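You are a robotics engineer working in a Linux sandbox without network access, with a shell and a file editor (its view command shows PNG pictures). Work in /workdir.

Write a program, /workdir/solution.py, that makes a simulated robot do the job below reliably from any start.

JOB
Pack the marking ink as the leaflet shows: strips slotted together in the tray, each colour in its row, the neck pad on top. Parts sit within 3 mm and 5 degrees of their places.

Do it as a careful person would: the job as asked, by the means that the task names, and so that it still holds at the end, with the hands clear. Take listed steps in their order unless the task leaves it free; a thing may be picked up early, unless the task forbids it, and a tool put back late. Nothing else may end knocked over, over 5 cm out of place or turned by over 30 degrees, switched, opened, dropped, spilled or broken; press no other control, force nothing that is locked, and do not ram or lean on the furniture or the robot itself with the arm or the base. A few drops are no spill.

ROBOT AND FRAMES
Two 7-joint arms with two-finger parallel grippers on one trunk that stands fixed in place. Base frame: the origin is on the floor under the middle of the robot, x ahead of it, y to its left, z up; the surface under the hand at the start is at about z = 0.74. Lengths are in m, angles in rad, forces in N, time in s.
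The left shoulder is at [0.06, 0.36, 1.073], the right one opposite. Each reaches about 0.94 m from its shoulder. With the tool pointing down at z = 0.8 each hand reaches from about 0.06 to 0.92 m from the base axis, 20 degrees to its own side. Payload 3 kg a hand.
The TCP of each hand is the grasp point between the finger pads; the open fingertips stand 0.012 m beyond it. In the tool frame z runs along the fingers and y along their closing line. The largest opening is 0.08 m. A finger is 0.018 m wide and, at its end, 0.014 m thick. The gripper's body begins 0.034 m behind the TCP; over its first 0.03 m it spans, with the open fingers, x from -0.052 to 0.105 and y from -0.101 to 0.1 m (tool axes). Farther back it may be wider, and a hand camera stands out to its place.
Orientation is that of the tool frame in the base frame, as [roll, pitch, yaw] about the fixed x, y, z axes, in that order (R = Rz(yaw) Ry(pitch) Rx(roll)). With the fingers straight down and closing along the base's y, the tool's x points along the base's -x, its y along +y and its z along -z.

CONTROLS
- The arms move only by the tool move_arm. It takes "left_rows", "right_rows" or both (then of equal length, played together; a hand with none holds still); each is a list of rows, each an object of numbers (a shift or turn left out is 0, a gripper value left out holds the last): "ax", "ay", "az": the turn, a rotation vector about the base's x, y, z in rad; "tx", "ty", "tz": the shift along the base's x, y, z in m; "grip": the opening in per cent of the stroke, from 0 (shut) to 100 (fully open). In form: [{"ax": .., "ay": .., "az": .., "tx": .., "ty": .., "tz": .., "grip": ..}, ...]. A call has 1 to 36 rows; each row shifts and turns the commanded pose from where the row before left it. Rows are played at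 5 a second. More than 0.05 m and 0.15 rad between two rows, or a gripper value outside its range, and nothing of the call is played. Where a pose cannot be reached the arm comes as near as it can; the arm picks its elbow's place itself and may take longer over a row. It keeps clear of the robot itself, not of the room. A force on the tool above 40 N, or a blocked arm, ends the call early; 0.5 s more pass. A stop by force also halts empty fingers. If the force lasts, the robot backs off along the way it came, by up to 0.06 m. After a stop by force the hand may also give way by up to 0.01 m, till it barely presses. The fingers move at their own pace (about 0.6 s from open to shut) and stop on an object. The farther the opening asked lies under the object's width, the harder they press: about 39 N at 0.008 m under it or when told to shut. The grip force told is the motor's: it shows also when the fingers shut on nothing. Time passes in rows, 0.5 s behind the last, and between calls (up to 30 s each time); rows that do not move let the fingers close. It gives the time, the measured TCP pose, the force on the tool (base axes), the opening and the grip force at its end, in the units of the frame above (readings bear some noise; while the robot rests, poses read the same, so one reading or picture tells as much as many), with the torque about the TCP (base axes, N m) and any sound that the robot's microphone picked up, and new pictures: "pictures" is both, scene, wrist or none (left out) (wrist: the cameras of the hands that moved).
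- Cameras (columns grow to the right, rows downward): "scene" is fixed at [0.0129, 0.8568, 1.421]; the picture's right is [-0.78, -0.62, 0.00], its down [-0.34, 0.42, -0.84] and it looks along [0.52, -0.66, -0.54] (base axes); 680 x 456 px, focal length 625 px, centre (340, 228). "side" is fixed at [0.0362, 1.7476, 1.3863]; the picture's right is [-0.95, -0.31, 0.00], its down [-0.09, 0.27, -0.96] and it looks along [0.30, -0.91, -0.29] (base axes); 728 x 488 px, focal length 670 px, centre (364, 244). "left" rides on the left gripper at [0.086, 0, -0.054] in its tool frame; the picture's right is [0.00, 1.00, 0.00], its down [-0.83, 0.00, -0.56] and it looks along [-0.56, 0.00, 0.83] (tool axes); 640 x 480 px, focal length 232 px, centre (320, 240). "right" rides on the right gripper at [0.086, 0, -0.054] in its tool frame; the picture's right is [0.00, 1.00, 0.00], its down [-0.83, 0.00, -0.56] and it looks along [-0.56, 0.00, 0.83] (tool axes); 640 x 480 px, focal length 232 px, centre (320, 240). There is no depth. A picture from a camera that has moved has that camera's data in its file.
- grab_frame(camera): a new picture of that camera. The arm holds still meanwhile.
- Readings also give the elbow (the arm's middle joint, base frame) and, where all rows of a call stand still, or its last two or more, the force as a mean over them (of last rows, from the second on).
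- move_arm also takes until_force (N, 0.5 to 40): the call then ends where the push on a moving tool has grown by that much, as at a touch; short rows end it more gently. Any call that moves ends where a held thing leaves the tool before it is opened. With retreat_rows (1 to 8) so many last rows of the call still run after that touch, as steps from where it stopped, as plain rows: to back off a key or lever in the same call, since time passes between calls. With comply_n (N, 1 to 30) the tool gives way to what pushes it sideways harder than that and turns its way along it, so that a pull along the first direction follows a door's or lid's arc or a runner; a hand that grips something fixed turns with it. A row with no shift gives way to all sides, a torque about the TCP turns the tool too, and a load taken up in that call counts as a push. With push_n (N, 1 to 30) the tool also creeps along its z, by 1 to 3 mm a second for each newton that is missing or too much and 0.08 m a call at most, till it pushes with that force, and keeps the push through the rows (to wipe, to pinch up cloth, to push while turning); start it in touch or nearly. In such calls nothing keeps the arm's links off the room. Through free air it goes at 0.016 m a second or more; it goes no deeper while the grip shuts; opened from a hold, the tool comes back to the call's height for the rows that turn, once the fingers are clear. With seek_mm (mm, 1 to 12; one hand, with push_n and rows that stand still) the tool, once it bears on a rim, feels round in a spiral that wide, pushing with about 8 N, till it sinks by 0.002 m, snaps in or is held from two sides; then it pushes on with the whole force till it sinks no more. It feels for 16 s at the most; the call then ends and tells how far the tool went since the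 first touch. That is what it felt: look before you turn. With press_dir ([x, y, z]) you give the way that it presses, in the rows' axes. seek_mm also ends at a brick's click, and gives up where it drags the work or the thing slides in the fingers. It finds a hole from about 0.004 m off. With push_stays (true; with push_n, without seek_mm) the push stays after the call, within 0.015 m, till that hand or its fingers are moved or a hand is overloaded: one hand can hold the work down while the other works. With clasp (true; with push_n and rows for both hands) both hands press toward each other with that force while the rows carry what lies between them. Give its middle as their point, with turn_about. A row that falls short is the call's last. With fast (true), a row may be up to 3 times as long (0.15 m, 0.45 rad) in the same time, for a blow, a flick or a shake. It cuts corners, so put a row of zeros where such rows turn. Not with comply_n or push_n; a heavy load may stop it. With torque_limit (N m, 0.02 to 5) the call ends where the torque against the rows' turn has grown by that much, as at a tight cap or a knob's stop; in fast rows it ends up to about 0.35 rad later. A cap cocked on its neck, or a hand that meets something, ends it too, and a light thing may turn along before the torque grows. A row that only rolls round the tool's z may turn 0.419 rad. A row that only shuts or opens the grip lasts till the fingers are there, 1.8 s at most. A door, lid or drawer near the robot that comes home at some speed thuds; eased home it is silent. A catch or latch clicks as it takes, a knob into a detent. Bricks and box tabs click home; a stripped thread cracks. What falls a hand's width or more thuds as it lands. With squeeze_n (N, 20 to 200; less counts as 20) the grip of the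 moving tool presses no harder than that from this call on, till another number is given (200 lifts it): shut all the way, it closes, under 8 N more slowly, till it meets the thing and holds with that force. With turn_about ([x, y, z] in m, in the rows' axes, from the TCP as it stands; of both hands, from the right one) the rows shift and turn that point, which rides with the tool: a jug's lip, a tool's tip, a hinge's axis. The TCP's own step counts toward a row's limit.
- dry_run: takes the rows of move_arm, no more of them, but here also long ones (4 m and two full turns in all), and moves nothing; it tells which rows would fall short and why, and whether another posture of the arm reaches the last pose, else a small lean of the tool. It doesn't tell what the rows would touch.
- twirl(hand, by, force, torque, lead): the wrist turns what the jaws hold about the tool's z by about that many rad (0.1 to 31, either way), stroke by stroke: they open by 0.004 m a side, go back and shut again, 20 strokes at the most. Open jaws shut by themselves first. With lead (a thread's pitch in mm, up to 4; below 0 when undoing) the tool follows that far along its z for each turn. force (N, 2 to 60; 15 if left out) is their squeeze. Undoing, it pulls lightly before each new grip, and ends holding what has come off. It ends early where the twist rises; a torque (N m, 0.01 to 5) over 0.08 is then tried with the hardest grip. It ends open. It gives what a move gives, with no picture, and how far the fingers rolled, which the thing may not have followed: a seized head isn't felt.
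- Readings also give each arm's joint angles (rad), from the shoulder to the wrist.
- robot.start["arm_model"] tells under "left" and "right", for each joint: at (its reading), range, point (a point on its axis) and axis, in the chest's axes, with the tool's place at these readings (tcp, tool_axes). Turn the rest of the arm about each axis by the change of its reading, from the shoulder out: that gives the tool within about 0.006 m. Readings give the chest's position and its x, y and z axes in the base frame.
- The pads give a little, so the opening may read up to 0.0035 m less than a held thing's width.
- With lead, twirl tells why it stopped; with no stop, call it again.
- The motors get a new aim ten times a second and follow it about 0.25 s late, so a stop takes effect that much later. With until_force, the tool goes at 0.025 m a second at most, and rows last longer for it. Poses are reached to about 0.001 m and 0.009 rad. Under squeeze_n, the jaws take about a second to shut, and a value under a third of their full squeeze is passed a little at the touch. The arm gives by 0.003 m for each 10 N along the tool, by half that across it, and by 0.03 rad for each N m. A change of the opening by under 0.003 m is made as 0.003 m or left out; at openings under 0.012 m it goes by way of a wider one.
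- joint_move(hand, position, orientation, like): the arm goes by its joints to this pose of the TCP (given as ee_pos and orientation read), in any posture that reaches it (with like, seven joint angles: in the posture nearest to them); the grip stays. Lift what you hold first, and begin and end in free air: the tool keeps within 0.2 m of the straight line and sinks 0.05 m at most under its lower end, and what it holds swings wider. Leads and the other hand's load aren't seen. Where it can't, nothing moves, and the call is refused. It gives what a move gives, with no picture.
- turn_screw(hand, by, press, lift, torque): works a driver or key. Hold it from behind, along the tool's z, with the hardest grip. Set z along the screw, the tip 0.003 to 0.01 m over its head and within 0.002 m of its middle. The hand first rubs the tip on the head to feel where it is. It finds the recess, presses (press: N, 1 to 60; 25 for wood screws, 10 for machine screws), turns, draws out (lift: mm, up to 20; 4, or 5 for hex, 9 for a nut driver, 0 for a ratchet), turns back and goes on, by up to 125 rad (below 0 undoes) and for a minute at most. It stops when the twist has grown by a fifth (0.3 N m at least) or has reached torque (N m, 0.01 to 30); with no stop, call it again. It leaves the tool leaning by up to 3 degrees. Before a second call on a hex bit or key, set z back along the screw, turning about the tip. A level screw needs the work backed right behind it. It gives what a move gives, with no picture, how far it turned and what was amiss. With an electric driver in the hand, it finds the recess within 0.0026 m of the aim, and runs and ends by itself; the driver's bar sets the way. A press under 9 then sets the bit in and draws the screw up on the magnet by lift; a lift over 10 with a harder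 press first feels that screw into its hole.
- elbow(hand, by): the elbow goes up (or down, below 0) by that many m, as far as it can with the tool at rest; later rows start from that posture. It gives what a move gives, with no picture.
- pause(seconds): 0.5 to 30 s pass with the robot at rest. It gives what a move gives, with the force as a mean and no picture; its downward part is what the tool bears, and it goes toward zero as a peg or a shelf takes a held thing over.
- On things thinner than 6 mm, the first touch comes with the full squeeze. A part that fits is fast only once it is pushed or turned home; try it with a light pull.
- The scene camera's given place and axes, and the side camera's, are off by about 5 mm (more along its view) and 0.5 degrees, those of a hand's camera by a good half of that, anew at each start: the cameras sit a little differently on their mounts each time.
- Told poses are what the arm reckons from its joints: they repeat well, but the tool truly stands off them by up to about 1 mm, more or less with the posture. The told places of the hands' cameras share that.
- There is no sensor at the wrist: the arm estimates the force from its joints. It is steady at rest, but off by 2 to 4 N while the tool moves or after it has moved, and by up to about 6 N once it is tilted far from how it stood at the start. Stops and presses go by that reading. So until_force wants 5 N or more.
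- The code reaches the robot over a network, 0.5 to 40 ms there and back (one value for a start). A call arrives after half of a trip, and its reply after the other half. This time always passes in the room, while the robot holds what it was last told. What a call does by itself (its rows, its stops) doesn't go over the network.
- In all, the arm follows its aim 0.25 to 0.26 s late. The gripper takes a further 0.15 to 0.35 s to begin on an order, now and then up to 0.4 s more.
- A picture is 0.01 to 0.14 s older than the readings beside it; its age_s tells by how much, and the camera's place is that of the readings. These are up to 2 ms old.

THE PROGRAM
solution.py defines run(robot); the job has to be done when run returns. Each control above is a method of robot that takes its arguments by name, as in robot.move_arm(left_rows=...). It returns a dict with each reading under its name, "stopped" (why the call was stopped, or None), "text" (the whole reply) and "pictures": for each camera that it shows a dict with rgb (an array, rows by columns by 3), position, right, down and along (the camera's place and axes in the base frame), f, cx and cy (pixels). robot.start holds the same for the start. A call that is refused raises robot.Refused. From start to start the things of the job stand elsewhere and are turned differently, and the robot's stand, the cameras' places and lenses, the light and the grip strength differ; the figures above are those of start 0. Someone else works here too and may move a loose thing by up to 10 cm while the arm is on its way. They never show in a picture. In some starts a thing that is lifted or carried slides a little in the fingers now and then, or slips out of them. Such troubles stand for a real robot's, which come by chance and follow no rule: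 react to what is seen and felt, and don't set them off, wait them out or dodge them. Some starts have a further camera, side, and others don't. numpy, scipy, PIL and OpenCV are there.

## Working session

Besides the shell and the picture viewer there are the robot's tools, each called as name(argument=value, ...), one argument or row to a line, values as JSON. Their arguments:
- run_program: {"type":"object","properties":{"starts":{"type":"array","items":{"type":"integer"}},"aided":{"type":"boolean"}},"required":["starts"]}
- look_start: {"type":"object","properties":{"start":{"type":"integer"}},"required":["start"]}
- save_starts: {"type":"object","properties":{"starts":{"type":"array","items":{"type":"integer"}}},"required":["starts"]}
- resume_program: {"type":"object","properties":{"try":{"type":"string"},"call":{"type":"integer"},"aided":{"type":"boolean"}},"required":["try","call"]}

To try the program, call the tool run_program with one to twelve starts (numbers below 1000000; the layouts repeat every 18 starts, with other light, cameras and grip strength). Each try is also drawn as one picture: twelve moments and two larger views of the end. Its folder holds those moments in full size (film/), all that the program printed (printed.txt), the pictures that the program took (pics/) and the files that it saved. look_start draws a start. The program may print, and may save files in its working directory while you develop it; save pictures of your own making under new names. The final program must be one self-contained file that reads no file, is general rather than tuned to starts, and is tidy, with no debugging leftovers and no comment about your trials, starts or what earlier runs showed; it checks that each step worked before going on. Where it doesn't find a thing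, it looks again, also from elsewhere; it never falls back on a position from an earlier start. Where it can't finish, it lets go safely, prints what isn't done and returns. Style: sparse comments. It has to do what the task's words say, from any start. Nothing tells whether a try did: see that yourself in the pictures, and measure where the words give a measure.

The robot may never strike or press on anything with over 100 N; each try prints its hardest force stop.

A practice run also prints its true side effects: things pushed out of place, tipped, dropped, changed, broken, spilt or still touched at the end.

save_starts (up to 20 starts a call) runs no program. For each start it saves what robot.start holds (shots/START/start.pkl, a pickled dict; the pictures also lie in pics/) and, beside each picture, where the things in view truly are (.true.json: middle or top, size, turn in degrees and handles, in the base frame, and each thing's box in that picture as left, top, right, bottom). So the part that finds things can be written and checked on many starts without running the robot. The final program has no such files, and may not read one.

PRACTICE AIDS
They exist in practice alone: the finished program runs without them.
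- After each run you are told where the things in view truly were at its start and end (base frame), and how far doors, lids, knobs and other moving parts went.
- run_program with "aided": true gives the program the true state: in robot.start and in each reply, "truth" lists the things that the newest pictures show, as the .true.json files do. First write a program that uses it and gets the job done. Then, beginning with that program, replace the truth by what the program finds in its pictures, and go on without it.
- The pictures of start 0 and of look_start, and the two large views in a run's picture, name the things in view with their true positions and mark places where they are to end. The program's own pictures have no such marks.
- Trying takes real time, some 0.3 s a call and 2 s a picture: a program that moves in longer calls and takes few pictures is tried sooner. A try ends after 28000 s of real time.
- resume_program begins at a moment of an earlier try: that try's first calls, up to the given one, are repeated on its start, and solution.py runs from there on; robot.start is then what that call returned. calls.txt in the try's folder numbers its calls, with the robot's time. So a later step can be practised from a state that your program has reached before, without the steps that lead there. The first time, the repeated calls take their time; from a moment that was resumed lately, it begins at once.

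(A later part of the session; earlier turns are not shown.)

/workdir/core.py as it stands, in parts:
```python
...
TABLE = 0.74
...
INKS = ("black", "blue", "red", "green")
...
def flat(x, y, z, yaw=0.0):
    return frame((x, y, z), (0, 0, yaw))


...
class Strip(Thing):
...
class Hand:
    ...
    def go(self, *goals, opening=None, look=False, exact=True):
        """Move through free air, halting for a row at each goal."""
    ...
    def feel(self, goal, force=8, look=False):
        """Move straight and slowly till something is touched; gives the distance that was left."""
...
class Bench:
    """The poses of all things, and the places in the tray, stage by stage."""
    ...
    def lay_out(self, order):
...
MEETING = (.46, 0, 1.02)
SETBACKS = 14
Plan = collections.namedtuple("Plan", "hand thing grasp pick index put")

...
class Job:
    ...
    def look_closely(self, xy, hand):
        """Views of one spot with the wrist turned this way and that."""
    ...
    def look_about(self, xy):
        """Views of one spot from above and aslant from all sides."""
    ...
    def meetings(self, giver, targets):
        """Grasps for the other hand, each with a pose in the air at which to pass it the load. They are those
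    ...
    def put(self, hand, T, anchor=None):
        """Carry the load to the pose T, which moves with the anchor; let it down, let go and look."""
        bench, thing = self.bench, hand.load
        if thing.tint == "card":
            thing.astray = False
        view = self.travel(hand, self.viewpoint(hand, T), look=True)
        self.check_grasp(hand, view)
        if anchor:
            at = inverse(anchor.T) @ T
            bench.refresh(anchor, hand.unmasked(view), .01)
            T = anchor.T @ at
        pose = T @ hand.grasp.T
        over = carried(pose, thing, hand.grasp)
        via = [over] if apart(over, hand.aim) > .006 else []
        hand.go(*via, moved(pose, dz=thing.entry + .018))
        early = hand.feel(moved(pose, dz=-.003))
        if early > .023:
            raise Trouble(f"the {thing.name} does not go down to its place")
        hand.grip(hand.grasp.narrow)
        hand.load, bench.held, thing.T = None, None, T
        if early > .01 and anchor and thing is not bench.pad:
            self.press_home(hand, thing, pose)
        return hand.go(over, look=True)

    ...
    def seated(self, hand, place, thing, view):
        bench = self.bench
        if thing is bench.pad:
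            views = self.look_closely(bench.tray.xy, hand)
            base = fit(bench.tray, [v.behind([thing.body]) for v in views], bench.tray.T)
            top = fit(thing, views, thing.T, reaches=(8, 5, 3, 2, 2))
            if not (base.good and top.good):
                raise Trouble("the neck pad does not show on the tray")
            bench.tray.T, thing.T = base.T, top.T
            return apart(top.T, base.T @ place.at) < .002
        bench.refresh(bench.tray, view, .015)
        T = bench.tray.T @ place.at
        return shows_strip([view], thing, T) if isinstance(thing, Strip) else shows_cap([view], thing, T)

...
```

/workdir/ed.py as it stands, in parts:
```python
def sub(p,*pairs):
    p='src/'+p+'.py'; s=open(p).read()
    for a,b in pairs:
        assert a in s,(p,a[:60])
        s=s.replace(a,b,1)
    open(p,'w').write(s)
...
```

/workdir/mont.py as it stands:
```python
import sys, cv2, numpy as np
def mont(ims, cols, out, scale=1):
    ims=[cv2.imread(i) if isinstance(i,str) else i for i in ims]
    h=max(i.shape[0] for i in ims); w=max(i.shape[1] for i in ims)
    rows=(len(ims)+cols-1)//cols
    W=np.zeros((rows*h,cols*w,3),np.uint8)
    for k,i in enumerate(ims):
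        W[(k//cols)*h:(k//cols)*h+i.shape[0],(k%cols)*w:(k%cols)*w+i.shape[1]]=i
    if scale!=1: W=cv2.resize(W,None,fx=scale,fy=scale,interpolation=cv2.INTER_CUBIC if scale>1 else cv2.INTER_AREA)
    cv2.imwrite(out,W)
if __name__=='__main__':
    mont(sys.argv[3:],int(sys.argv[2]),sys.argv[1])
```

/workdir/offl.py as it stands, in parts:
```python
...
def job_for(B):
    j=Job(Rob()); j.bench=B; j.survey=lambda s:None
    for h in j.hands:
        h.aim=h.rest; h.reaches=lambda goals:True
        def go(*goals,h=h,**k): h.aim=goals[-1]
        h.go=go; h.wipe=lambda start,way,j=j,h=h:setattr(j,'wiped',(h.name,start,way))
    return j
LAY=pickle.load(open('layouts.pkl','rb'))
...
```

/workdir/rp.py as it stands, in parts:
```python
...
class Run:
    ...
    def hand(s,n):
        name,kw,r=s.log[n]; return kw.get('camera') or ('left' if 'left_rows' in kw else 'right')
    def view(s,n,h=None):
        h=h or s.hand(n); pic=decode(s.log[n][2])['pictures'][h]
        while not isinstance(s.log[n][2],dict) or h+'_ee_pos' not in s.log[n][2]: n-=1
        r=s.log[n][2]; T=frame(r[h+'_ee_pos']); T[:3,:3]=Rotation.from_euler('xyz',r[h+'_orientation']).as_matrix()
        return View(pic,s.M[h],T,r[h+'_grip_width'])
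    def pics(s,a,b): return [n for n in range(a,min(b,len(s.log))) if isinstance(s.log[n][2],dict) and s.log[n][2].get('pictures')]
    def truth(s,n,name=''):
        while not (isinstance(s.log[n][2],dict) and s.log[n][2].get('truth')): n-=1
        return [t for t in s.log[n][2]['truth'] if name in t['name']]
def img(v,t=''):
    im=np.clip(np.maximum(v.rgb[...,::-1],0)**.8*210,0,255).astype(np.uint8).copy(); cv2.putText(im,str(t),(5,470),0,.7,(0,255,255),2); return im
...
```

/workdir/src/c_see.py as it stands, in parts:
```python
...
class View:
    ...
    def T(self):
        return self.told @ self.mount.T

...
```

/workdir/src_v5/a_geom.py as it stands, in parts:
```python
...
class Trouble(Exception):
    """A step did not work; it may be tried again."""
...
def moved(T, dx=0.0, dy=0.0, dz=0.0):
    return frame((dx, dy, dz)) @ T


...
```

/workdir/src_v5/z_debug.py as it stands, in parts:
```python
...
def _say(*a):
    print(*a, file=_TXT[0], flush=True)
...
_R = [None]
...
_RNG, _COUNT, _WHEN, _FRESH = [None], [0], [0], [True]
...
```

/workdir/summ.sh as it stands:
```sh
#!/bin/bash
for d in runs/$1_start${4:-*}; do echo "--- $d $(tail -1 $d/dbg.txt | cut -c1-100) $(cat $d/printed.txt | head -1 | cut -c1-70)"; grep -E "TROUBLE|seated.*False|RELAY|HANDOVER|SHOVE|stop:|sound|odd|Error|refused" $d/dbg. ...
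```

View /workdir/v/a.png

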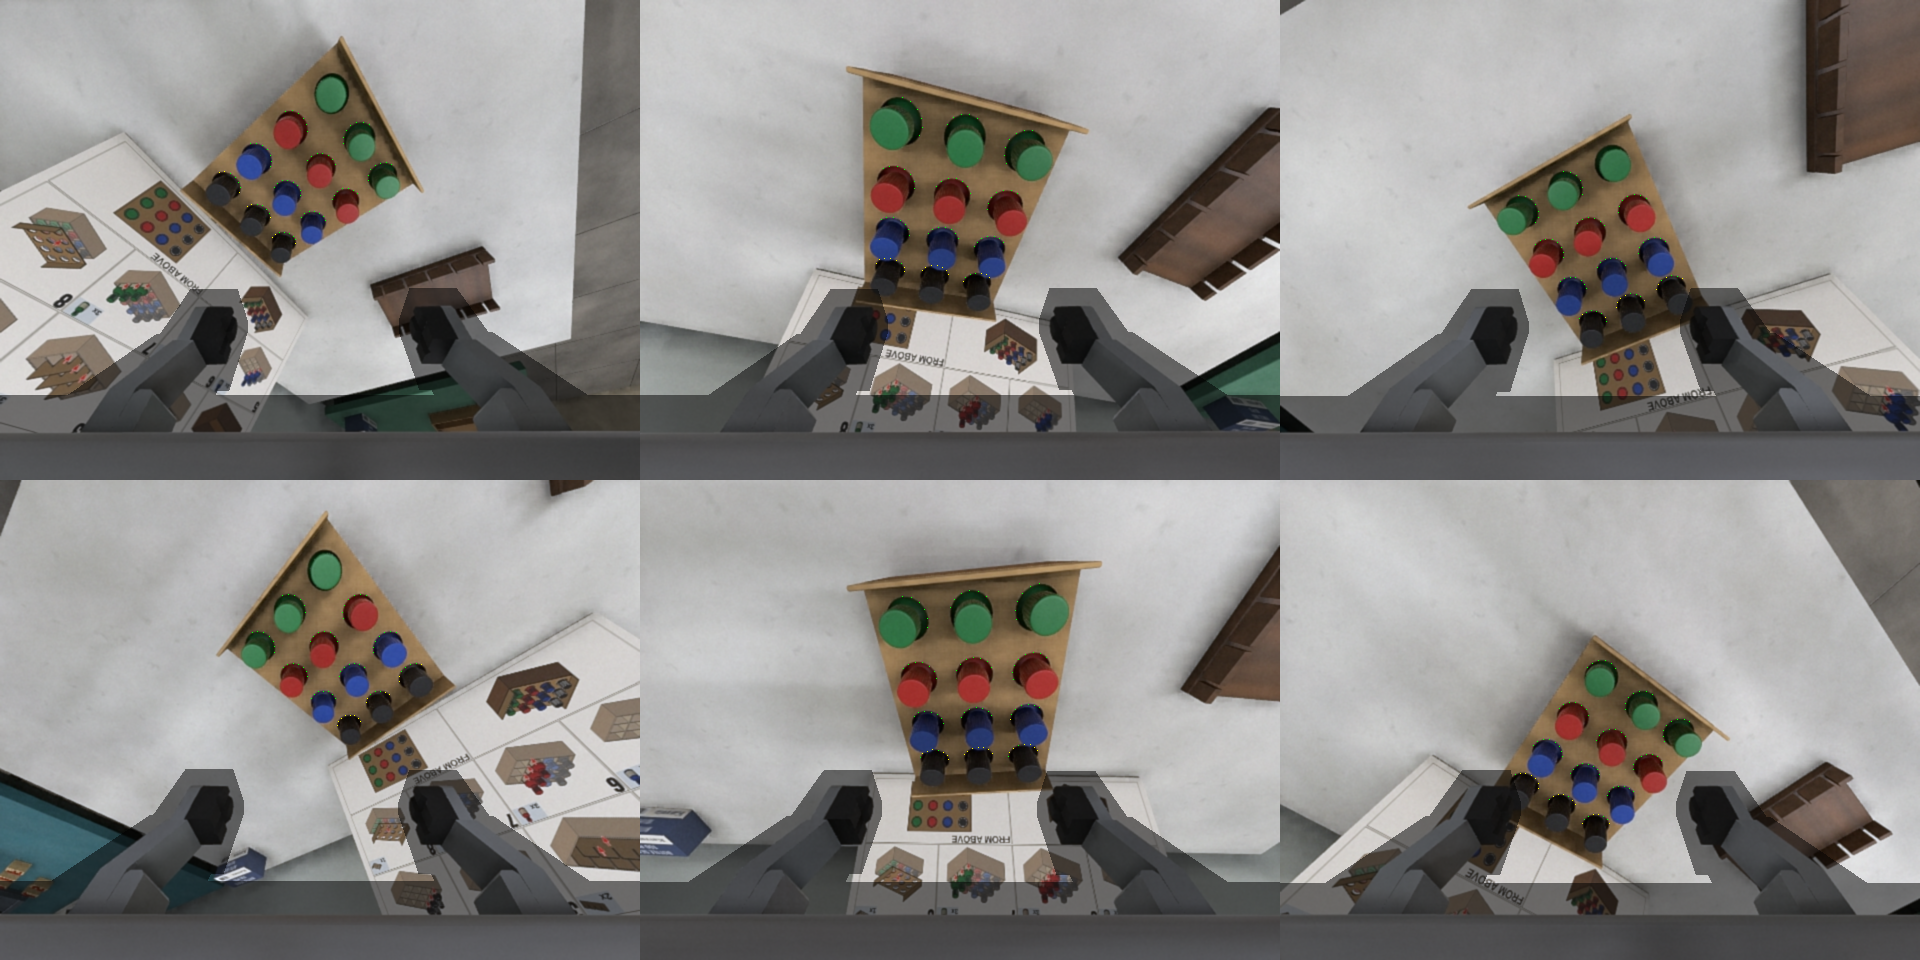

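```bash
cd /workdir && python - <<'E'
from ed import *
sub('f_job',("""        hand.go(*via, moved(pose, dz=thing.entry + .018))
        early = hand.feel(moved(pose, dz=-.003))
        if early > .023:
            raise Trouble(f"the {thing.name} does not go down to its place")
""","""        hand.go(*via, moved(pose, dz=thing.entry + .018))
        for nudge in NUDGES:
            if nudge.any():
                hand.go(moved(hand.aim, dz=.008), moved(pose, *T[:3, :3] @ nudge + (0, 0, early + .005)))
            if (early := hand.feel(moved(pose, *T[:3, :3] @ nudge - (0, 0, .003)))) <= .023:
                break
        else:
            raise Trouble(f"the {thing.name} does not go down to its place")
"""),
("SETBACKS = 14\n","NUDGES = .002 * np.array([(0, 0, 0), (0, 1, 0), (0, -1, 0), (1, 0, 0), (-1, 0, 0)])\nSETBACKS = 14\n"),
("""            views = self.look_closely(bench.tray.xy, hand)
            base""","""            views = self.look_about(bench.tray.xy)
            base"""))
E
sed -n 90,160p src/z_debug.py; cat src/a_geom.py | sed -n 1,40p; cat build.py
```

```text
# forced drops for stress tests: _DROPS = {kind: chance}
_DROPS, _MAX, _UPTO, _SKIP = {}, 3, 99, ()
_RNG, _COUNT, _WHEN, _FRESH = [None], [0], [0], [True]
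_pick, _go, _step = Job.pick, Hand.go, Job.step
def _pick2(job, plan):
    if _RNG[0] is None: _RNG[0] = np.random.default_rng(int(np.asarray(_R[0].start['pictures']['left']['rgb']).sum()))
    _WHEN[0] = 0
    if (_FRESH[0] or plan.thing.name == 'neck pad') and _COUNT[0] < _MAX and _RNG[0].random() < _DROPS.get(plan.thing.name.split()[1], 0) and not job.bench.strays:
        _WHEN[0] = 1 if _RNG[0].random() < .55 else 2
    _FRESH[0] = False
    if _FORCE[0] and _WHEN[0] and 'bottle' in plan.thing.name:
        _WHEN[0] = 0; _pick(job, plan); hand = plan.hand; _COUNT[0] += 1
        spot = next(T for T in job.bench.free_spots(.11) + job.bench.free_spots(.07) if hand.strain(tool(T[:3, 3] + (0, 0, .15))) < 1)
        job.move(hand, tool(spot[:3, 3] + (0, 0, .15), hand.coordinates(hand.aim)[3], hand.coordinates(hand.aim)[4] + .5)); hand.grip(.05)
        _say('   sound FORCED DROP', _R[0].n); raise Trouble('forced drop')
    return _pick(job, plan)
def _go2(hand, *goals, **k):
    if hand.load and _WHEN[0]:
        _WHEN[0] -= 1
        if not _WHEN[0]:
            _COUNT[0] += 1
            poses = [hand.aim]
            for goal in goals: poses += hand.between(poses[-1], goal) + [goal]
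            rows = hand.rows(poses)[:33]; j = int(min(len(rows) - 1, 10) * _RNG[0].random()); rows[j]['grip'] = hand.grasp.width / .0008 + 20
            _say('   sound FORCED DROP', _R[0].n, hand.load.name, j, len(rows))
            hand.send(rows[:j + 3]); hand.aim = hand.T
            raise Trouble('forced drop')
    return _go(hand, *goals, **k)
def _step2(job, places):
    if len(job.bench.packed) >= _UPTO:
        job.bench.stages = [s for s in job.bench.stages if all(p.part for p in s)]; return True
    r = _step(job, places)
    _FRESH[0] = _FRESH[0] or r
    return r
Job.pick, Hand.go, Job.step = _pick2, _go2, _step2

# force a push or a wipe on a lying bottle, once for each bottle
_FORCE = [None]
_choose = Job.choose
def _choose2(job, things, targets=None):
    if _FORCE[0] and len(things) and any(t.astray for t in things) and not getattr(job, 'forced', 0) == _COUNT[0]:
        job.forced = _COUNT[0]; st = next(t for t in things if t.astray); ly = Bottle.lying
        Bottle.lying = lambda s: (*ly(s)[:3], *([[], ly(s)[4]] if _COUNT[0] % 2 else [ly(s)[3], []]))
        _say('   sound FORCE MOVE', _COUNT[0] % 2, _b(st))
        try: r = job.drag(st, 0)
        finally: Bottle.lying = ly
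        if r: raise Trouble('forced drop')
    return _choose(job, things, targets)
Job.choose = _choose2
for _n in ('push', 'wipe'): _wrap(Hand, _n, lambda s, r, start, way: 'SHOVE way %s' % _v(way))

_SLIDE = [0]
_seize = Hand.seize
def _seize2(hand, thing, grasp, pose):
    if _SLIDE[0] and not thing.astray and not any(h is not hand and h.load for h in _JOB[0].hands) and _RNG[0].random() < _SLIDE[0] and len(_SLIDE) < 4:
        d = .004 if thing.name == 'neck pad' else _RNG[0].uniform(.007, .013); _SLIDE.append(1)
        _say('   sound FORCED SLIDE', _R[0].n, thing.name, '%.1f' % (d * 1000))
        _go(hand, moved(hand.aim, dz=d)); pose = moved(pose, dz=d)
    return _seize(hand, thing, grasp, pose)
Hand.seize = _seize2
_JOB = [None]; _init = Job.__init__
def _init2(job, robot): _init(job, robot); _JOB[0] = job
Job.__init__ = _init2
_wrap(Job, 'put', lambda *a, **k: None)
"""Pack the marking ink: divider strips, bottles by colour, neck pad. Sees with the wrist cameras only."""
import collections
import contextlib
import copy
import itertools

import cv2
import numpy as np
from scipy import ndimage
from scipy.spatial import Delaunay, cKDTree
from scipy.spatial.transform import Rotation

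TABLE = 0.74
PITCH = 0.047
RIM = 0.07
STRIP_HEIGHT = 0.066
BOTTLE_HEIGHT = 0.096
INKS = ("black", "blue", "red", "green")
PARTS = {"long strip": 2, "short strip": 3, **{ink + " bottle": 3 for ink in INKS}, "neck pad": 1}
DOWN = np.diag([-1.0, 1.0, -1.0])


class Trouble(Exception):
    """A step did not work; it may be tried again."""


class Stuck(Trouble):
    """No way to go on is known."""


# ---------------------------------------------------------------- geometry

def wrap(angle):
    return (angle + np.pi) % (2 * np.pi) - np.pi


def ramp(x, zero, one):
    return np.clip((x - zero) / (one - zero), 0, 1)


import glob,sys
src=''.join(open(f).read() for f in sorted(glob.glob('src/[a-y]_*.py')))
open('core.py','w').write(src)
if len(sys.argv)>1:
    if sys.argv[1]=='debug': src+=open('src/z_debug.py').read()
    if len(sys.argv)>2: src+='\n'+sys.argv[2]+'\n'
    open('solution.py','w').write(src.rstrip()+'\n')
```

```bash
cd /workdir && grep -E "TROUBLE.*(not where|has moved|did not close|in the way)" runs/*/dbg.txt | sed 's/runs.//; s/dbg.txt:!! TROUBLE//' | cut -c1-100 | tail -30; cat >> src/z_debug.py <<'E'

# forced errors of the tray's pose before a put
_BIAS = [0]
_refresh3 = Bench.refresh
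def _refresh4(s, thing, view, within):
    _refresh3(s, thing, view, within)
    if _BIAS[0] and thing is s.tray and s.held and len(_BIAS) < 5 and _RNG[0].random() < _BIAS[0]:
        a = _RNG[0].uniform(0, 6.28); _BIAS.append(1); thing.T = thing.T @ flat(.0038 * np.cos(a), .0038 * np.sin(a), 0)
        _say('   sound FORCED BIAS', _R[0].n, s.held.name, '%.0f' % np.degrees(a))
Bench.refresh = _refresh4
E
python build.py debug "_DROPS,_MAX,_UPTO,_BIAS[0]={'strip':.45},2,8,.35"
```

```text
015_start34/ 268 529.9 step the tray is not where it was
016_start36/ 104 271.5 step the long strip is not where it was
016_start36/ 133 338.8 step the long strip is not where it was
016_start36/ 162 402.9 step the long strip is not where it was
016_start36/ 191 472.2 step the long strip is not where it was
016_start36/ 220 537.8 step the long strip is not where it was
016_start40/ 106 242.5 step the strip rack is not where it was
016_start42/ 60 140.1 step the long strip is not where it was
016_start42/ 112 278.5 step the long strip is not where it was
016_start42/ 164 421.4 step the long strip is not where it was
016_start43/ 140 293.2 step the short strip is not where it was
016_start43/ 169 363.2 step the short strip is not where it was
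016_start43/ 198 431.9 step the short strip is not where it was
016_start43/ 227 503.7 step the short strip is not where it was
016_start43/ 256 571.3 step the short strip is not where it was
016_start43/ 285 640.6 step the short strip is not where it was
016_start43/ 314 704.8 step the short strip is not where it was
017_start48/ 75 142.8 step the strip rack is not where it was
017_start48/ 109 203.4 step the strip rack is not where it was
017_start51/ 189 372.9 step the black bottle is not where it was
017_start51/ 271 589.5 step the black bottle is not where it was
017_start51/ 359 814.2 step the black bottle is not where it was
017_start51/ 441 1025.7 step the black bottle is not where it was
017_start51/ 529 1247.9 step the black bottle is not where it was
017_start56/ 167 317.1 step the blue bottle is not where it was
017_start56/ 372 710.4 seated the tray is not where it was
018_start51/ 158 339.9 step the fingers did not close on the short strip
018_start51/ 195 423.9 step the fingers did not close on the short strip
018_start51/ 249 552.3 step the fingers did not close on the short strip
020_start60/ 257 472.9 step the neck pad has moved
```

run_program(
  starts=[67,51,44,47,49,50],
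  aided=true,
)

```text
start 67: the program ran to its end; ended at 958 s after 478 calls; force stops 0; side effects: none; picture: runs/021_start67/film.png
truly, at the start (base frame, m): bottle tray middle [0.673, 0.014, 0.775], turned -96.0 degrees; long strip middle [0.706, 0.28, 0.785], turned -83.0 degrees; long strip middle [0.746, 0.285, 0.785], turned -83.0 degrees; short strip middle [0.587, 0.266, 0.785], turned -83.0 degrees; short strip middle [0.627, 0.271, 0.785], turned -83.0 degrees; short strip middle [0.666, 0.276, 0.785], turned -83.0 degrees; black marking ink bottle middle [0.637, -0.251, 0.788], turned -164.0 degrees; black marking ink bottle middle [0.808, -0.309, 0.788], turned -82.0 degrees; black marking ink bottle middle [0.54, -0.32, 0.788], turned -140.0 degrees; blue marking ink bottle middle [0.703, -0.336, 0.788], turned 57.0 degrees; blue marking ink bottle middle [0.544, -0.432, 0.788], turned 100.0 degrees; blue marking ink bottle middle [0.374, -0.335, 0.788], turned 121.0 degrees; red marking ink bottle middle [0.468, -0.319, 0.788], turned 15.0 degrees; red marking ink bottle middle [0.803, -0.048, 0.788], turned -41.0 degrees; red marking ink bottle middle [0.517, -0.158, 0.788], turned 23.0 degrees; green marking ink bottle middle [0.433, -0.221, 0.788], turned -43.0 degrees
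truly, at the end (base frame, m): bottle tray middle [0.678, 0.013, 0.775], turned -96.0 degrees; long strip middle [0.654, 0.016, 0.777], turned -96.0 degrees; long strip middle [0.701, 0.011, 0.777], turned -96.0 degrees; short strip middle [0.673, -0.033, 0.777], turned -6.0 degrees; short strip middle [0.682, 0.06, 0.777], turned -6.0 degrees; short strip middle [0.678, 0.013, 0.777], turned -6.0 degrees; black marking ink bottle middle [0.685, 0.084, 0.792], turned -140.0 degrees; black marking ink bottle middle [0.731, 0.079, 0.792], turned -57.0 degrees; black marking ink bottle middle [0.638, 0.088, 0.792], turned -108.0 degrees; blue marking ink bottle middle [0.703, -0.336, 0.788], turned 57.0 degrees; blue marking ink bottle middle [0.544, -0.432, 0.788], turned 100.0 degrees; blue marking ink bottle middle [0.374, -0.335, 0.788], turned 121.0 degrees; red marking ink bottle middle [0.468, -0.319, 0.788], turned 15.0 degrees; red marking ink bottle middle [0.803, -0.048, 0.788], turned -41.0 degrees; red marking ink bottle middle [0.517, -0.158, 0.788], turned 23.0 degrees; green marking ink bottle middle [0.433, -0.221, 0.788], turned -43.0 degrees

start 51: the program ran to its end; ended at 188 s after 107 calls; force stops 0; side effects: none; picture: runs/021_start51/film.png
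truly, at the start (base frame, m): bottle tray middle [0.677, 0.136, 0.775], turned -178.0 degrees; long strip middle [0.656, 0.351, 0.785], turned -90.0 degrees; long strip middle [0.696, 0.351, 0.785], turned -90.0 degrees; short strip middle [0.536, 0.352, 0.785], turned -90.0 degrees; short strip middle [0.576, 0.351, 0.785], turned -90.0 degrees; short strip middle [0.616, 0.351, 0.785], turned -90.0 degrees; black marking ink bottle middle [0.824, -0.131, 0.788], turned 9.0 degrees; black marking ink bottle middle [0.66, -0.163, 0.788], turned -24.0 degrees; black marking ink bottle middle [0.719, -0.235, 0.788], turned -169.0 degrees; blue marking ink bottle middle [0.636, -0.071, 0.788], turned 86.0 degrees; blue marking ink bottle middle [0.821, -0.207, 0.788], turned -5.0 degrees; blue marking ink bottle middle [0.597, -0.382, 0.788], turned -20.0 degrees; red marking ink bottle middle [0.685, -0.36, 0.788], turned -62.0 degrees; red marking ink bottle middle [0.622, 0.0, 0.788], turned -103.0 degrees; red marking ink bottle middle [0.531, -0.247, 0.788], turned -144.0 degrees; green marking ink bottle middle [0.446, -0.107, 0.788], turned -14.0 degrees
truly, at the end (base frame, m): bottle tray middle [0.677, 0.136, 0.775], turned -178.0 degrees; long strip middle [0.654, 0.351, 0.785], turned -91.0 degrees; long strip middle [0.461, -0.024, 0.793], turned 90.0 degrees; short strip middle [0.536, 0.352, 0.785], turned -91.0 degrees; short strip middle [0.576, 0.352, 0.785], turned -91.0 degrees; short strip middle [0.616, 0.351, 0.785], turned -91.0 degrees; black marking ink bottle middle [0.824, -0.131, 0.788], turned 9.0 degrees; black marking ink bottle middle [0.66, -0.163, 0.788], turned -24.0 degrees; black marking ink bottle middle [0.719, -0.235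, 0.788], turned -169.0 degrees; blue marking ink bottle middle [0.636, -0.071, 0.788], turned 86.0 degrees; blue marking ink bottle middle [0.821, -0.207, 0.788], turned -5.0 degrees; blue marking ink bottle middle [0.597, -0.382, 0.788], turned -20.0 degrees; red marking ink bottle middle [0.685, -0.36, 0.788], turned -62.0 degrees; red marking ink bottle middle [0.622, 0.0, 0.788], turned -103.0 degrees; red marking ink bottle middle [0.531, -0.247, 0.788], turned -144.0 degrees; green marking ink bottle middle [0.446, -0.107, 0.788], turned -14.0 degrees
Stopped, since the arm can't go to rest. Not packed: 2 x long strip, 3 x short strip, 3 x black bottle, 3 x blue bottle, 3 x red bottle, 3 x green bottle, 1 x neck pad
While clearing the hands: the long strip does not show in the fingers

start 44: the program ran to its end; ended at 538 s after 287 calls; force stops 0; side effects: none; picture: runs/021_start44/film.png
truly, at the start (base frame, m): bottle tray middle [0.559, 0.04, 0.775], turned -84.0 degrees; long strip middle [0.45, 0.26, 0.785], turned -85.0 degrees; long strip middle [0.49, 0.264, 0.785], turned -85.0 degrees; short strip middle [0.33, 0.249, 0.785], turned -85.0 degrees; short strip middle [0.37, 0.253, 0.785], turned -85.0 degrees; short strip middle [0.41, 0.256, 0.785], turned -85.0 degrees; black marking ink bottle middle [0.69, -0.083, 0.788], turned 157.0 degrees; black marking ink bottle middle [0.386, -0.1, 0.788], turned 170.0 degrees; black marking ink bottle middle [0.819, -0.193, 0.788], turned -3.0 degrees; blue marking ink bottle middle [0.574, -0.402, 0.788], turned -81.0 degrees; blue marking ink bottle middle [0.539, -0.179, 0.788], turned -70.0 degrees; blue marking ink bottle middle [0.42, -0.253, 0.788], turned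 165.0 degrees; red marking ink bottle middle [0.537, -0.102, 0.788], turned -180.0 degrees; red marking ink bottle middle [0.624, -0.11, 0.788], turned 8.0 degrees; red marking ink bottle middle [0.464, -0.148, 0.788], turned 164.0 degrees; green marking ink bottle middle [0.741, -0.176, 0.788], turned 120.0 degrees
truly, at the end (base frame, m): bottle tray middle [0.567, 0.034, 0.775], turned -85.0 degrees; long strip middle [0.544, 0.033, 0.777], turned -85.0 degrees; long strip middle [0.591, 0.037, 0.777], turned -85.0 degrees; short strip middle [0.567, 0.035, 0.777], turned -175.0 degrees; short strip middle [0.571, -0.012, 0.777], turned -175.0 degrees; short strip middle [0.563, 0.082, 0.777], turned 5.0 degrees; black marking ink bottle middle [0.609, 0.109, 0.792], turned 176.0 degrees; black marking ink bottle middle [0.561, 0.105, 0.792], turned 176.0 degrees; black marking ink bottle middle [0.517, 0.099, 0.792], turned 18.0 degrees; blue marking ink bottle middle [0.574, -0.402, 0.788], turned -81.0 degrees; blue marking ink bottle middle [0.539, -0.179, 0.788], turned -70.0 degrees; blue marking ink bottle middle [0.42, -0.253, 0.788], turned 165.0 degrees; red marking ink bottle middle [0.537, -0.102, 0.788], turned -180.0 degrees; red marking ink bottle middle [0.624, -0.11, 0.788], turned 8.0 degrees; red marking ink bottle middle [0.464, -0.148, 0.788], turned 164.0 degrees; green marking ink bottle middle [0.741, -0.176, 0.788], turned 120.0 degrees

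start 47: the program ran to its end; ended at 794 s after 375 calls; force stops 0; side effects: ip cross2 on the floor; picture: runs/021_start47/film.png
truly, at the start (base frame, m): bottle tray middle [0.634, 0.131, 0.775], turned -2.0 degrees; long strip middle [0.53, 0.443, 0.785], turned -89.0 degrees; long strip middle [0.57, 0.444, 0.785], turned -89.0 degrees; short strip middle [0.41, 0.441, 0.785], turned -89.0 degrees; short strip middle [0.45, 0.442, 0.785], turned -89.0 degrees; short strip middle [0.49, 0.443, 0.785], turned -89.0 degrees; black marking ink bottle middle [0.659, -0.027, 0.788], turned 146.0 degrees; black marking ink bottle middle [0.778, -0.21, 0.788], turned -112.0 degrees; black marking ink bottle middle [0.751, -0.06, 0.788], turned 68.0 degrees; blue marking ink bottle middle [0.443, -0.309, 0.788], turned -139.0 degrees; blue marking ink bottle middle [0.366, -0.171, 0.788], turned 86.0 degrees; blue marking ink bottle middle [0.507, -0.206, 0.788], turned 5.0 degrees; red marking ink bottle middle [0.638, -0.239, 0.788], turned -67.0 degrees; red marking ink bottle middle [0.446, -0.154, 0.788], turned -90.0 degrees; red marking ink bottle middle [0.683, -0.163, 0.788], turned 96.0 degrees; green marking ink bottle middle [0.374, -0.287, 0.788], turned 11.0 degrees
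truly, at the end (base frame, m): bottle tray middle [0.644, 0.13, 0.775], turned -4.0 degrees; long strip middle [0.645, 0.153, 0.777], turned 176.0 degrees; long strip middle [0.642, 0.107, 0.777], turned 176.0 degrees; short strip middle [0.415, 0.44, 0.785], turned -87.0 degrees; short strip middle [0.455, 0.442, 0.785], turned -87.0 degrees; short strip middle [0.388, 0.571, 0.001], turned -170.0 degrees; black marking ink bottle middle [0.659, -0.027, 0.788], turned 146.0 degrees; black marking ink bottle middle [0.778, -0.21, 0.788], turned -112.0 degrees; black marking ink bottle middle [0.751, -0.06, 0.788], turned 68.0 degrees; blue marking ink bottle middle [0.443, -0.309, 0.788], turned -139.0 degrees; blue marking ink bottle middle [0.366, -0.171, 0.788], turned 86.0 degrees; blue marking ink bottle middle [0.507, -0.206, 0.788], turned 5.0 degrees; red marking ink bottle middle [0.638, -0.239, 0.788], turned -67.0 degrees; red marking ink bottle middle [0.446, -0.154, 0.788], turned -90.0 degrees; red marking ink bottle middle [0.683, -0.163, 0.788], turned 96.0 degrees; green marking ink bottle middle [0.374, -0.287, 0.788], turned 11.0 degrees
Stopped, since the short strip can't be passed to the other hand. Not packed: 3 x short strip, 3 x black bottle, 3 x blue bottle, 3 x red bottle, 3 x green bottle, 1 x neck pad
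While clearing the hands: the short strip can't be passed to the other hand
While clearing the hands: the arm fell short

start 49: the program ran to its end; ended at 632 s after 331 calls; force stops 0; side effects: none; picture: runs/021_start49/film.png
truly, at the start (base frame, m): bottle tray middle [0.673, 0.014, 0.775], turned -96.0 degrees; long strip middle [0.706, 0.28, 0.785], turned -83.0 degrees; long strip middle [0.746, 0.285, 0.785], turned -83.0 degrees; short strip middle [0.587, 0.266, 0.785], turned -83.0 degrees; short strip middle [0.627, 0.271, 0.785], turned -83.0 degrees; short strip middle [0.666, 0.276, 0.785], turned -83.0 degrees; black marking ink bottle middle [0.637, -0.251, 0.788], turned -164.0 degrees; black marking ink bottle middle [0.808, -0.309, 0.788], turned -82.0 degrees; black marking ink bottle middle [0.54, -0.32, 0.788], turned -140.0 degrees; blue marking ink bottle middle [0.703, -0.336, 0.788], turned 57.0 degrees; blue marking ink bottle middle [0.544, -0.432, 0.788], turned 100.0 degrees; blue marking ink bottle middle [0.374, -0.335, 0.788], turned 121.0 degrees; red marking ink bottle middle [0.468, -0.319, 0.788], turned 15.0 degrees; red marking ink bottle middle [0.803, -0.048, 0.788], turned -41.0 degrees; red marking ink bottle middle [0.517, -0.158, 0.788], turned 23.0 degrees; green marking ink bottle middle [0.433, -0.221, 0.788], turned -43.0 degrees
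truly, at the end (base frame, m): bottle tray middle [0.678, 0.0, 0.775], turned -97.0 degrees; long strip middle [0.655, 0.003, 0.777], turned -97.0 degrees; long strip middle [0.702, -0.003, 0.777], turned -97.0 degrees; short strip middle [0.684, 0.047, 0.777], turned -7.0 degrees; short strip middle [0.678, 0.0, 0.777], turned -7.0 degrees; short strip middle [0.672, -0.047, 0.777], turned -7.0 degrees; black marking ink bottle middle [0.687, 0.069, 0.792], turned -133.0 degrees; black marking ink bottle middle [0.733, 0.064, 0.792], turned -59.0 degrees; black marking ink bottle middle [0.641, 0.075, 0.792], turned -108.0 degrees; blue marking ink bottle middle [0.703, -0.336, 0.788], turned 57.0 degrees; blue marking ink bottle middle [0.544, -0.432, 0.788], turned 100.0 degrees; blue marking ink bottle middle [0.374, -0.335, 0.788], turned 121.0 degrees; red marking ink bottle middle [0.468, -0.319, 0.788], turned 15.0 degrees; red marking ink bottle middle [0.803, -0.048, 0.788], turned -41.0 degrees; red marking ink bottle middle [0.517, -0.158, 0.788], turned 23.0 degrees; green marking ink bottle middle [0.433, -0.221, 0.788], turned -43.0 degrees

start 50: the program ran to its end; ended at 1288 s after 521 calls; force stops 0; side effects: none; picture: runs/021_start50/film.png
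truly, at the start (base frame, m): bottle tray middle [0.647, 0.095, 0.775], turned 83.0 degrees; long strip middle [0.663, 0.366, 0.785], turned -87.0 degrees; long strip middle [0.703, 0.369, 0.785], turned -87.0 degrees; short strip middle [0.543, 0.359, 0.785], turned -87.0 degrees; short strip middle [0.583, 0.362, 0.785], turned -87.0 degrees; short strip middle [0.623, 0.364, 0.785], turned -87.0 degrees; black marking ink bottle middle [0.555, -0.176, 0.788], turned -156.0 degrees; black marking ink bottle middle [0.45, -0.229, 0.788], turned -115.0 degrees; black marking ink bottle middle [0.778, -0.259, 0.788], turned 143.0 degrees; blue marking ink bottle middle [0.643, -0.171, 0.788], turned 143.0 degrees; blue marking ink bottle middle [0.349, -0.174, 0.788], turned 137.0 degrees; blue marking ink bottle middle [0.459, -0.148, 0.788], turned -112.0 degrees; red marking ink bottle middle [0.688, -0.259, 0.788], turned 69.0 degrees; red marking ink bottle middle [0.793, -0.064, 0.788], turned 26.0 degrees; red marking ink bottle middle [0.519, -0.313, 0.788], turned 58.0 degrees; green marking ink bottle middle [0.633, -0.05, 0.788], turned -169.0 degrees
truly, at the end (base frame, m): bottle tray middle [0.655, 0.089, 0.775], turned 83.0 degrees; long strip middle [0.631, 0.093, 0.777], turned -97.0 degrees; long strip middle [0.678, 0.087, 0.777], turned -97.0 degrees; short strip middle [0.407, 0.152, 0.744], turned -69.0 degrees; short strip middle [0.661, 0.136, 0.777], turned -7.0 degrees; short strip middle [0.655, 0.09, 0.777], turned -7.0 degrees; black marking ink bottle middle [0.555, -0.176, 0.788], turned -156.0 degrees; black marking ink bottle middle [0.45, -0.229, 0.788], turned -115.0 degrees; black marking ink bottle middle [0.778, -0.259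, 0.788], turned 143.0 degrees; blue marking ink bottle middle [0.643, -0.171, 0.788], turned 143.0 degrees; blue marking ink bottle middle [0.349, -0.174, 0.788], turned 137.0 degrees; blue marking ink bottle middle [0.459, -0.148, 0.788], turned -112.0 degrees; red marking ink bottle middle [0.688, -0.259, 0.788], turned 69.0 degrees; red marking ink bottle middle [0.793, -0.064, 0.788], turned 26.0 degrees; red marking ink bottle middle [0.519, -0.313, 0.788], turned 58.0 degrees; green marking ink bottle middle [0.633, -0.05, 0.788], turned -169.0 degrees
Stopped, since not all parts can be found. Not packed: 1 x short strip, 3 x black bottle, 3 x blue bottle, 3 x red bottle, 3 x green bottle, 1 x neck pad
While clearing the hands: the short strip can't be passed to the other hand
```

```bash
cd /workdir; for s in 51 47 50; do ./summ.sh 021 120 24 $s; done
```

```text
--- runs/021_start51 END 107 187.5 Stopped, since the arm can't go to rest. Not packed: 2 x long strip, 3
FORCED DROP 33 long strip 2 15
60 108s [long  [0.654 0.351 0.785] -91.0 3 long  [0.715 0.305 0.772] -88.0 91] seen lon0.715,0.304!z0.774,t93,h1
!! 74 142.2 hand_over the long strip does not show in the fingers
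   refused joint_move it found no way there; nothing moved
!! 76 145.0 settle the arm cant go to rest
   refused joint_move it found no way there; nothing moved
!! 81 150.3 settle the arm cant go to rest
   refused joint_move it found no way there; nothing moved
!! 85 152.7 settle the arm cant go to rest
   refused joint_move it found no way there; nothing moved
!! 89 155.1 settle the arm cant go to rest
   refused joint_move it found no way there; nothing moved
!! 93 157.5 settle the arm cant go to rest
!! 101 167.0 hand_over the long strip does not show in the fingers
--- runs/021_start47 END 375 793.5 Stopped, since the short strip can't be passed to the other hand. Not 
FORCED DROP 32 long strip 2 4
80 153s [long  [0.529 0.443 0.785] -89.0 3 long  [0.549 0.445 0.797] -89.0 42] seen lon0.550,0.445!z0.799,t42,h-179
103 217s HO left s0.70 c0.02 h392 cost 3.0 true [-1.2 0.1 -0.4] tilt 93
117 236s HO right s0.74 c0.02 h550 cost 0.0 true [0.5 0.1 0.1] tilt 40
FORCED BIAS 119 long strip 24
!! 129 254.3 put the long strip does not go down to its place
135 269s [long  [0.338 0.5 1.097] 0.0 22] seen 
!! 148 291.8 put the long strip does not go down to its place
177 341s [long  [0.663 0.29 0.926] 43.0 14] seen 
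183 356s RELAY 0.5747,0.4540,0.7520,-87.0
FORCED DROP 211 short strip 5 9
239 462s [short [0.611 0.262 0.778] -86.0 93] seen sho0.612,0.262!z0.780,t95,h1
!! 245 483.3 hand_over the short strip cant be passed to the other hand
271 530s [short [0.681 0.062 0.943] 44.0 88] seen 
!! 271 530.2 hand_over the short strip cant be passed to the other hand
276 549s [short [0.298 0.5 1.113] 0.0 89] seen 
!! 277 553.4 hand_over the short strip cant be passed to the other hand
320 640s [short [0.298 0.5 1.114] 1.0 88] seen 
!! 322 661.7 hand_over the short strip cant be passed to the other hand
327 674s [short [0.299 0.5 1.115] 0.0 88] seen 
!! 328 679.0 hand_over the short strip cant be passed to the other hand
371 763s [short [0.299 0.5 1.114] 1.0 88] seen 
!! 372 773.1 hand_over the short strip cant be passed to the other hand
!! 372 773.1 hand_over the short strip cant be passed to the other hand
--- runs/021_start50 END 521 1287.7 Stopped, since not all parts can be found. Not packed: 1 x short strip
!! 30 79.0 step the green bottle is not where it was
80 171s [] seen 
FORCED BIAS 98 long strip 285
!! 108 230.9 put the long strip does not go down to its place
133 280s [long  [0.584 -0.07 0.928] -17.0 23] seen 
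!! 145 302.5 put the long strip is stuck above its place
174 354s [long  [0.662 0.361 0.8] -88.0 10] seen lon0.663,0.360!z0.801,t11,h96
FORCED BIAS 181 long strip 154
FORCED DROP 193 short strip 3 13
222 454s [short [0.538 0.254 0.748] -40.0 101] seen sho0.539,0.252!z0.750,t102,h-130
261 544s [short [0.538 0.254 0.748] -40.0 101] seen sho0.539,0.252!z0.750,t102,h-130
300 631s [short [0.538 0.253 0.747] -40.0 101] seen sho0.539,0.252!z0.749,t102,h-130
305 662s wipe SHOVE way [-28.3 28.3 -0.0]
334 713s [short [0.529 0.264 0.741] -39.0 90] seen sho0.530,0.262!z0.743,t90,h-129
334 713s drag SHOVE True 0 {}
334 713s make_room RELAY room for sho0.539,0.252!z0.749,t102,h-130
!! 340 744.4 hand_over the short strip cant be passed to the other hand
404 865s [short [0.538 -0.063 0.939] -17.0 90] seen 
!! 404 864.6 hand_over the short strip cant be passed to the other hand
431 929s [short [0.301 0.5 1.109] 0.0 90] seen 
!! 433 944.5 hand_over the short strip cant be passed to the other hand
438 959s [short [0.301 0.5 1.109] 0.0 90] seen 
!! 439 964.6 hand_over the short strip cant be passed to the other hand
!! 517 1268.3 survey not all parts can be found
```

```bash
cd /workdir && for s in 67 44 49; do ./summ.sh 021 100 16 $s; grep -A7 "FORCED BIAS" runs/021_start$s/dbg.txt | grep -E "BIAS|feel" | sed 's/F\[.*//; s/.*FORCED//; s/.*feel//' | tr '\n' ' '; echo; done
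```

```text
--- runs/021_start67 END 478 957.8 
FORCED DROP 54 short strip 1 4
104 191s [short [0.55 0.26 0.762] -83.0 130] seen sho0.550,0.260!z0.764,t132,h-173
FORCED BIAS 112 short strip 133
!! 122 234.2 put the short strip does not go down to its place
151 284s [short [0.548 0.259 0.762] -83.0 129] seen sho0.548,0.260!z0.763,t130,h-173
157 307s RELAY 0.5857,0.2656,0.7520,-82.5
217 421s [short [0.547 0.259 0.761] -83.0 128] seen sho0.547,0.259!z0.763,t129,h-173
257 507s [short [0.546 0.259 0.761] -82.0 127] seen sho0.546,0.259!z0.763,t129,h-172
262 524s wipe SHOVE way [0.0 40.0 -0.0]
312 620s [short [0.549 0.294 0.75] -71.0 99] seen sho0.549,0.294!z0.751,t101,h-161
312 620s drag SHOVE True 0 {}
312 620s make_room RELAY room for sho0.546,0.259!z0.763,t129,h-172
318 643s wipe SHOVE way [-15.3 37.0 -0.0]
347 690s [short [0.546 0.326 0.751] -63.0 97] seen sho0.546,0.327!z0.752,t99,h-152
347 690s drag SHOVE True 0 {}
347 690s make_room RELAY room for sho0.549,0.294!z0.751,t101,h-161
 BIAS 112 short strip 133  68.8   69.1   67.6   68.7   35.2  
--- runs/021_start44 END 287 537.7 
FORCED BIAS 45 long strip 21
!! 55 91.2 put the long strip does not go down to its place
61 108s [long  [0.337 0.5 1.098] 0.0 22] seen 
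!! 76 133.7 put the long strip is stuck above its place
105 180s [long  [0.45 0.254 0.8] -85.0 10] seen lon0.450,0.254!z0.801,t10,h97
FORCED DROP 134 short strip 6 15
162 298s [short [0.451 0.122 0.764] -110.0 53] seen sho0.450,0.121!z0.765,t52,h-20
167 321s wipe SHOVE way [-70.0 0.0 -0.0]
!! 168 322.2 drag the arm fell short
197 370s [short [0.382 0.121 0.744] -110.0 92] seen sho0.382,0.121!z0.745,t94,h-20
218 415s HO right s0.74 c0.00 h409 cost 3.0 true [0.9 0.2 -1.2] tilt 88
232 436s HO left s0.82 c0.00 h504 cost 0.0 true [-1.0 -0.1 -0.0] tilt 60
FORCED BIAS 234 short strip 145
FORCED BIAS 282 black bottle 47
 BIAS 45 long strip 21  48.8   39.2   40.0   32.5   32.3   BIAS 234 short strip 145  66.7   68.1   2.6   BIAS 282 black bottle 47  3.0  
--- runs/021_start49 END 331 632.3 
FORCED DROP 43 long strip 0 4
91 170s [] seen lon0.747,0.287!z0.786,t0,h-174
FORCED BIAS 99 long strip 14
!! 109 213.2 put the long strip does not go down to its place
115 228s [] seen 
125 248s RELAY 0.7090,0.2816,0.7520,-82.8
FORCED BIAS 132 long strip 13
!! 140 270.6 put the long strip is stuck above its place
188 363s [long  [0.702 -0.014 0.809] -95.0 24] seen lon0.702,-0.014!z0.810,t24,h67
FORCED BIAS 196 long strip 175
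FORCED BIAS 207 short strip 230
FORCED DROP 216 short strip 2 4
245 473s [short [0.596 0.266 0.775] -83.0 90] seen sho0.596,0.265!z0.777,t91,h-173
265 514s HO left s0.78 c0.00 h390 cost 3.0 true [0.3 -0.9 1.2] tilt 90
279 533s HO right s0.86 c0.00 h530 cost 0.0 true [0.0 0.3 1.2] tilt 43
 BIAS 99 long strip 14  66.2   60.2   58.2   57.2   56.1   BIAS 132 long strip 13  41.5   21.5   24.9   BIAS 196 long strip 175  3.9   0.0   BIAS 207 short strip 230  2.7   0.0  
```

```bash
cd /workdir && sed -n '/^239 /,/TROUBLE 277/p' runs/021_start47/dbg.txt | grep -v locate | cut -c1-170; echo; sed -n '/^334 .*make_room/,/TROUBLE 340/p' runs/021_start50/dbg.txt | cut -c1-170; echo; sed -n '/^60 .*survey/,/TROUBLE 76/p' runs/021_start51/dbg.txt | cut -c1-170; cat offl.py | head -50
```

```text
239 462s take_stock True sho0.612,0.262!z0.780,t95,h1
239 462s survey odd: [('short', [0.611, 0.262, 0.778], -86.0, 93)] seen sho0.612,0.262!z0.780,t95,h1
240 462s choose == left short strip grasp 2.50 lean 0.54/0.54 roll -0.09 pick 0.487 put 0.000
241 474s refresh short strip (0.5790,0.2619,0.7822,93.7) s0.94 c0.03 h226 d1.0
242 478s feel 0.0 F[1.1, 2.1, 3.5]
243 481s feel 0.0 F[1.0, 3.2, 2.0]
!! TROUBLE 245 483.3 hand_over the short strip can't be passed to the other hand
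250 498s take_stock False 
271 530s take_stock True 
271 530s survey odd: [('short', [0.681, 0.062, 0.943], 44.0, 88)] seen 
!! TROUBLE 271 530.2 hand_over the short strip can't be passed to the other hand
276 549s take_stock True 
276 549s survey odd: [('short', [0.298, 0.5, 1.113], 0.0, 89)] seen 
!! TROUBLE 277 553.4 hand_over the short strip can't be passed to the other hand

334 713s make_room RELAY room for sho0.539,0.252!z0.749,t102,h-130
335 713s choose == left short strip grasp 2.50 lean 0.01/0.01 roll 0.00 pick 0.430 put 0.000
336 735s refresh short strip (0.5509,0.2888,0.7429,141.1) s0.93 c0.01 h228 d1.4
337 740s feel 0.0 F[-0.9, -1.3, 2.0]
338 742s feel 5.3 F[-0.7, -1.0, 2.0]
!! TROUBLE 340 744.4 hand_over the short strip can't be passed to the other hand

60 108s survey odd: [('long ', [0.654, 0.351, 0.785], -91.0, 3), ('long ', [0.715, 0.305, 0.772], -88.0, 91)] seen lon0.715,0.304!z0.774,t93,h1
61 108s choose == left long strip grasp 2.50 lean -0.20/-0.20 roll 0.05 pick 0.588 put 0.000
62 120s refresh long strip (0.6829,0.3043,0.7757,91.2) s0.91 c0.00 h181 d1.2
63 124s feel 0.0 F[1.4, -1.0, 0.5]
64 126s feel 0.0 F[-0.2, -0.5, -0.4]
!! TROUBLE 74 142.2 hand_over the long strip does not show in the fingers
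   refused joint_move it found no way there; nothing moved
!! TROUBLE 76 145.0 settle the arm can't go to rest
from eps import *
import time
_start=Run('013_start31').log[0][2]
class Rob:
    start=_start
    class Refused(Exception): pass
def job_for(B):
    j=Job(Rob()); j.bench=B; j.survey=lambda s:None
    for h in j.hands:
        h.aim=h.rest; h.reaches=lambda goals:True
        def go(*goals,h=h,**k): h.aim=goals[-1]
        h.go=go; h.wipe=lambda start,way,j=j,h=h:setattr(j,'wiped',(h.name,start,way))
    return j
LAY=pickle.load(open('layouts.pkl','rb'))
def strays():
    seen=[]
    for d,a,B in pickle.load(open('strays.pkl','rb')):
        for st in B.strays:
            if st.merit<3.5 and '013' in d or any(dd==d and np.linalg.norm(st.middle-m)<.01 for dd,m in seen): continue
            seen.append((d,st.middle)); C=copy.deepcopy(B); C.scattered=[t for t in C.scattered if not t.astray]+[st]
            C.worktop=LAY[int(d.split('start')[1])%18].worktop
            yield d,a,C,st
if __name__=='__main__':
  for d,a,B,st in strays():
    j=job_for(B); t0=time.time(); p=j.choose([st]); r=''
    if p: r='%s %s cost %.1f'%(p.hand.name,p.grasp.use,p.grasp.cost)
    else: r='DRAG %s'%(j.drag(st,0) or j.drag(st,.4) and "dirty")
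    print(d[-2:],a,st.name[0],st.middle.round(3),'n%.0f'%np.degrees(np.arccos(abs(st.T[2,1]))),'tray' if B.tray.covers(st.middle) else '',r,'%.0fs'%(time.time()-t0))
```

```bash
cd /workdir && cat > t62.py <<'E'
from offl import *
B=copy.deepcopy(LAY[11]); j=job_for(B)
if not B.stages: B.lay_out(INKS)
for long in (False,True):
    S=Strip(long); targets=[B.tray.T@p.at for p in B.places if p.name==S.name][:1]
    S.T=flat(.5,0,TABLE)
    out=[]
    for g in S.grasps:
        if g.use!='lift' or g.T[1,3]<0: continue
        r=[]
        for h in j.hands:
            h.load,h.grasp=S,g; t0=time.time(); m=j.meetings(h,targets); h.load=None
            r.append('%d%s'%(len(m),m[0][0].use[0] if m else ''))
        out.append('x%.0f l%.2f %s'%(g.T[0,3]*1000,np.arcsin(g.T[0,2]),'/'.join(r)))
    print(S.name,'%.1fs'%(time.time()-t0),' | '.join(out))
E
python t62.py; python - <<'E'
from rp import *
R=Run('021_start51')
ns=R.pics(65,74); print(ns,[R.hand(n) for n in ns]); print(R.truth(74,'long'))
mont([img(R.view(n),n) for n in ns],2,'v/a.png')
E
```

```text
short strip 0.2s x-57 l0.00 11h/9h | x-52 l-0.40 6h/6h | x-60 l0.25 11h/9h | x-29 l0.00 8h/8h | x-24 l-0.40 0/0 | x-31 l0.25 10h/9h | x0 l0.00 6h/6h | x5 l-0.40 6h/6h | x-3 l0.25 8h/8h | x29 l0.00 0/0 | x33 l-0.40 6h/6h | x26 l0.25 0/0 | x57 l0.00 6h/6h | x62 l-0.40 10h/9h | x54 l0.25 0/0
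long strip 0.5s x-80 l0.00 11h/11h | x-76 l-0.40 10h/10h | x-83 l0.25 2p/2p | x-40 l0.00 11h/11h | x-36 l-0.40 6h/6h | x-43 l0.25 11h/11h | x0 l0.00 8h/8h | x5 l-0.40 6h/6h | x-3 l0.25 10h/10h | x40 l0.00 6h/6h | x45 l-0.40 11h/11h | x37 l0.25 6h/6h | x80 l0.00 11h/11h | x85 l-0.40 11h/11h | x78 l0.25 8h/8h
[68, 71, 73] ['left', 'right', 'right']
[{'name': 'long strip', 'centre': [0.654, 0.351, 0.785], 'size': [0.183, 0.003, 0.066], 'yaw': -91.0, 'tilt': 3, 'foot_top_z': [0.752, 0.818]}, {'name': 'long strip', 'centre': [0.46, -0.015, 1.009], 'size': [0.183, 0.003, 0.066], 'yaw': 90.0, 'tilt': 90, 'foot_top_z': [0.943, 1.074]}]
```

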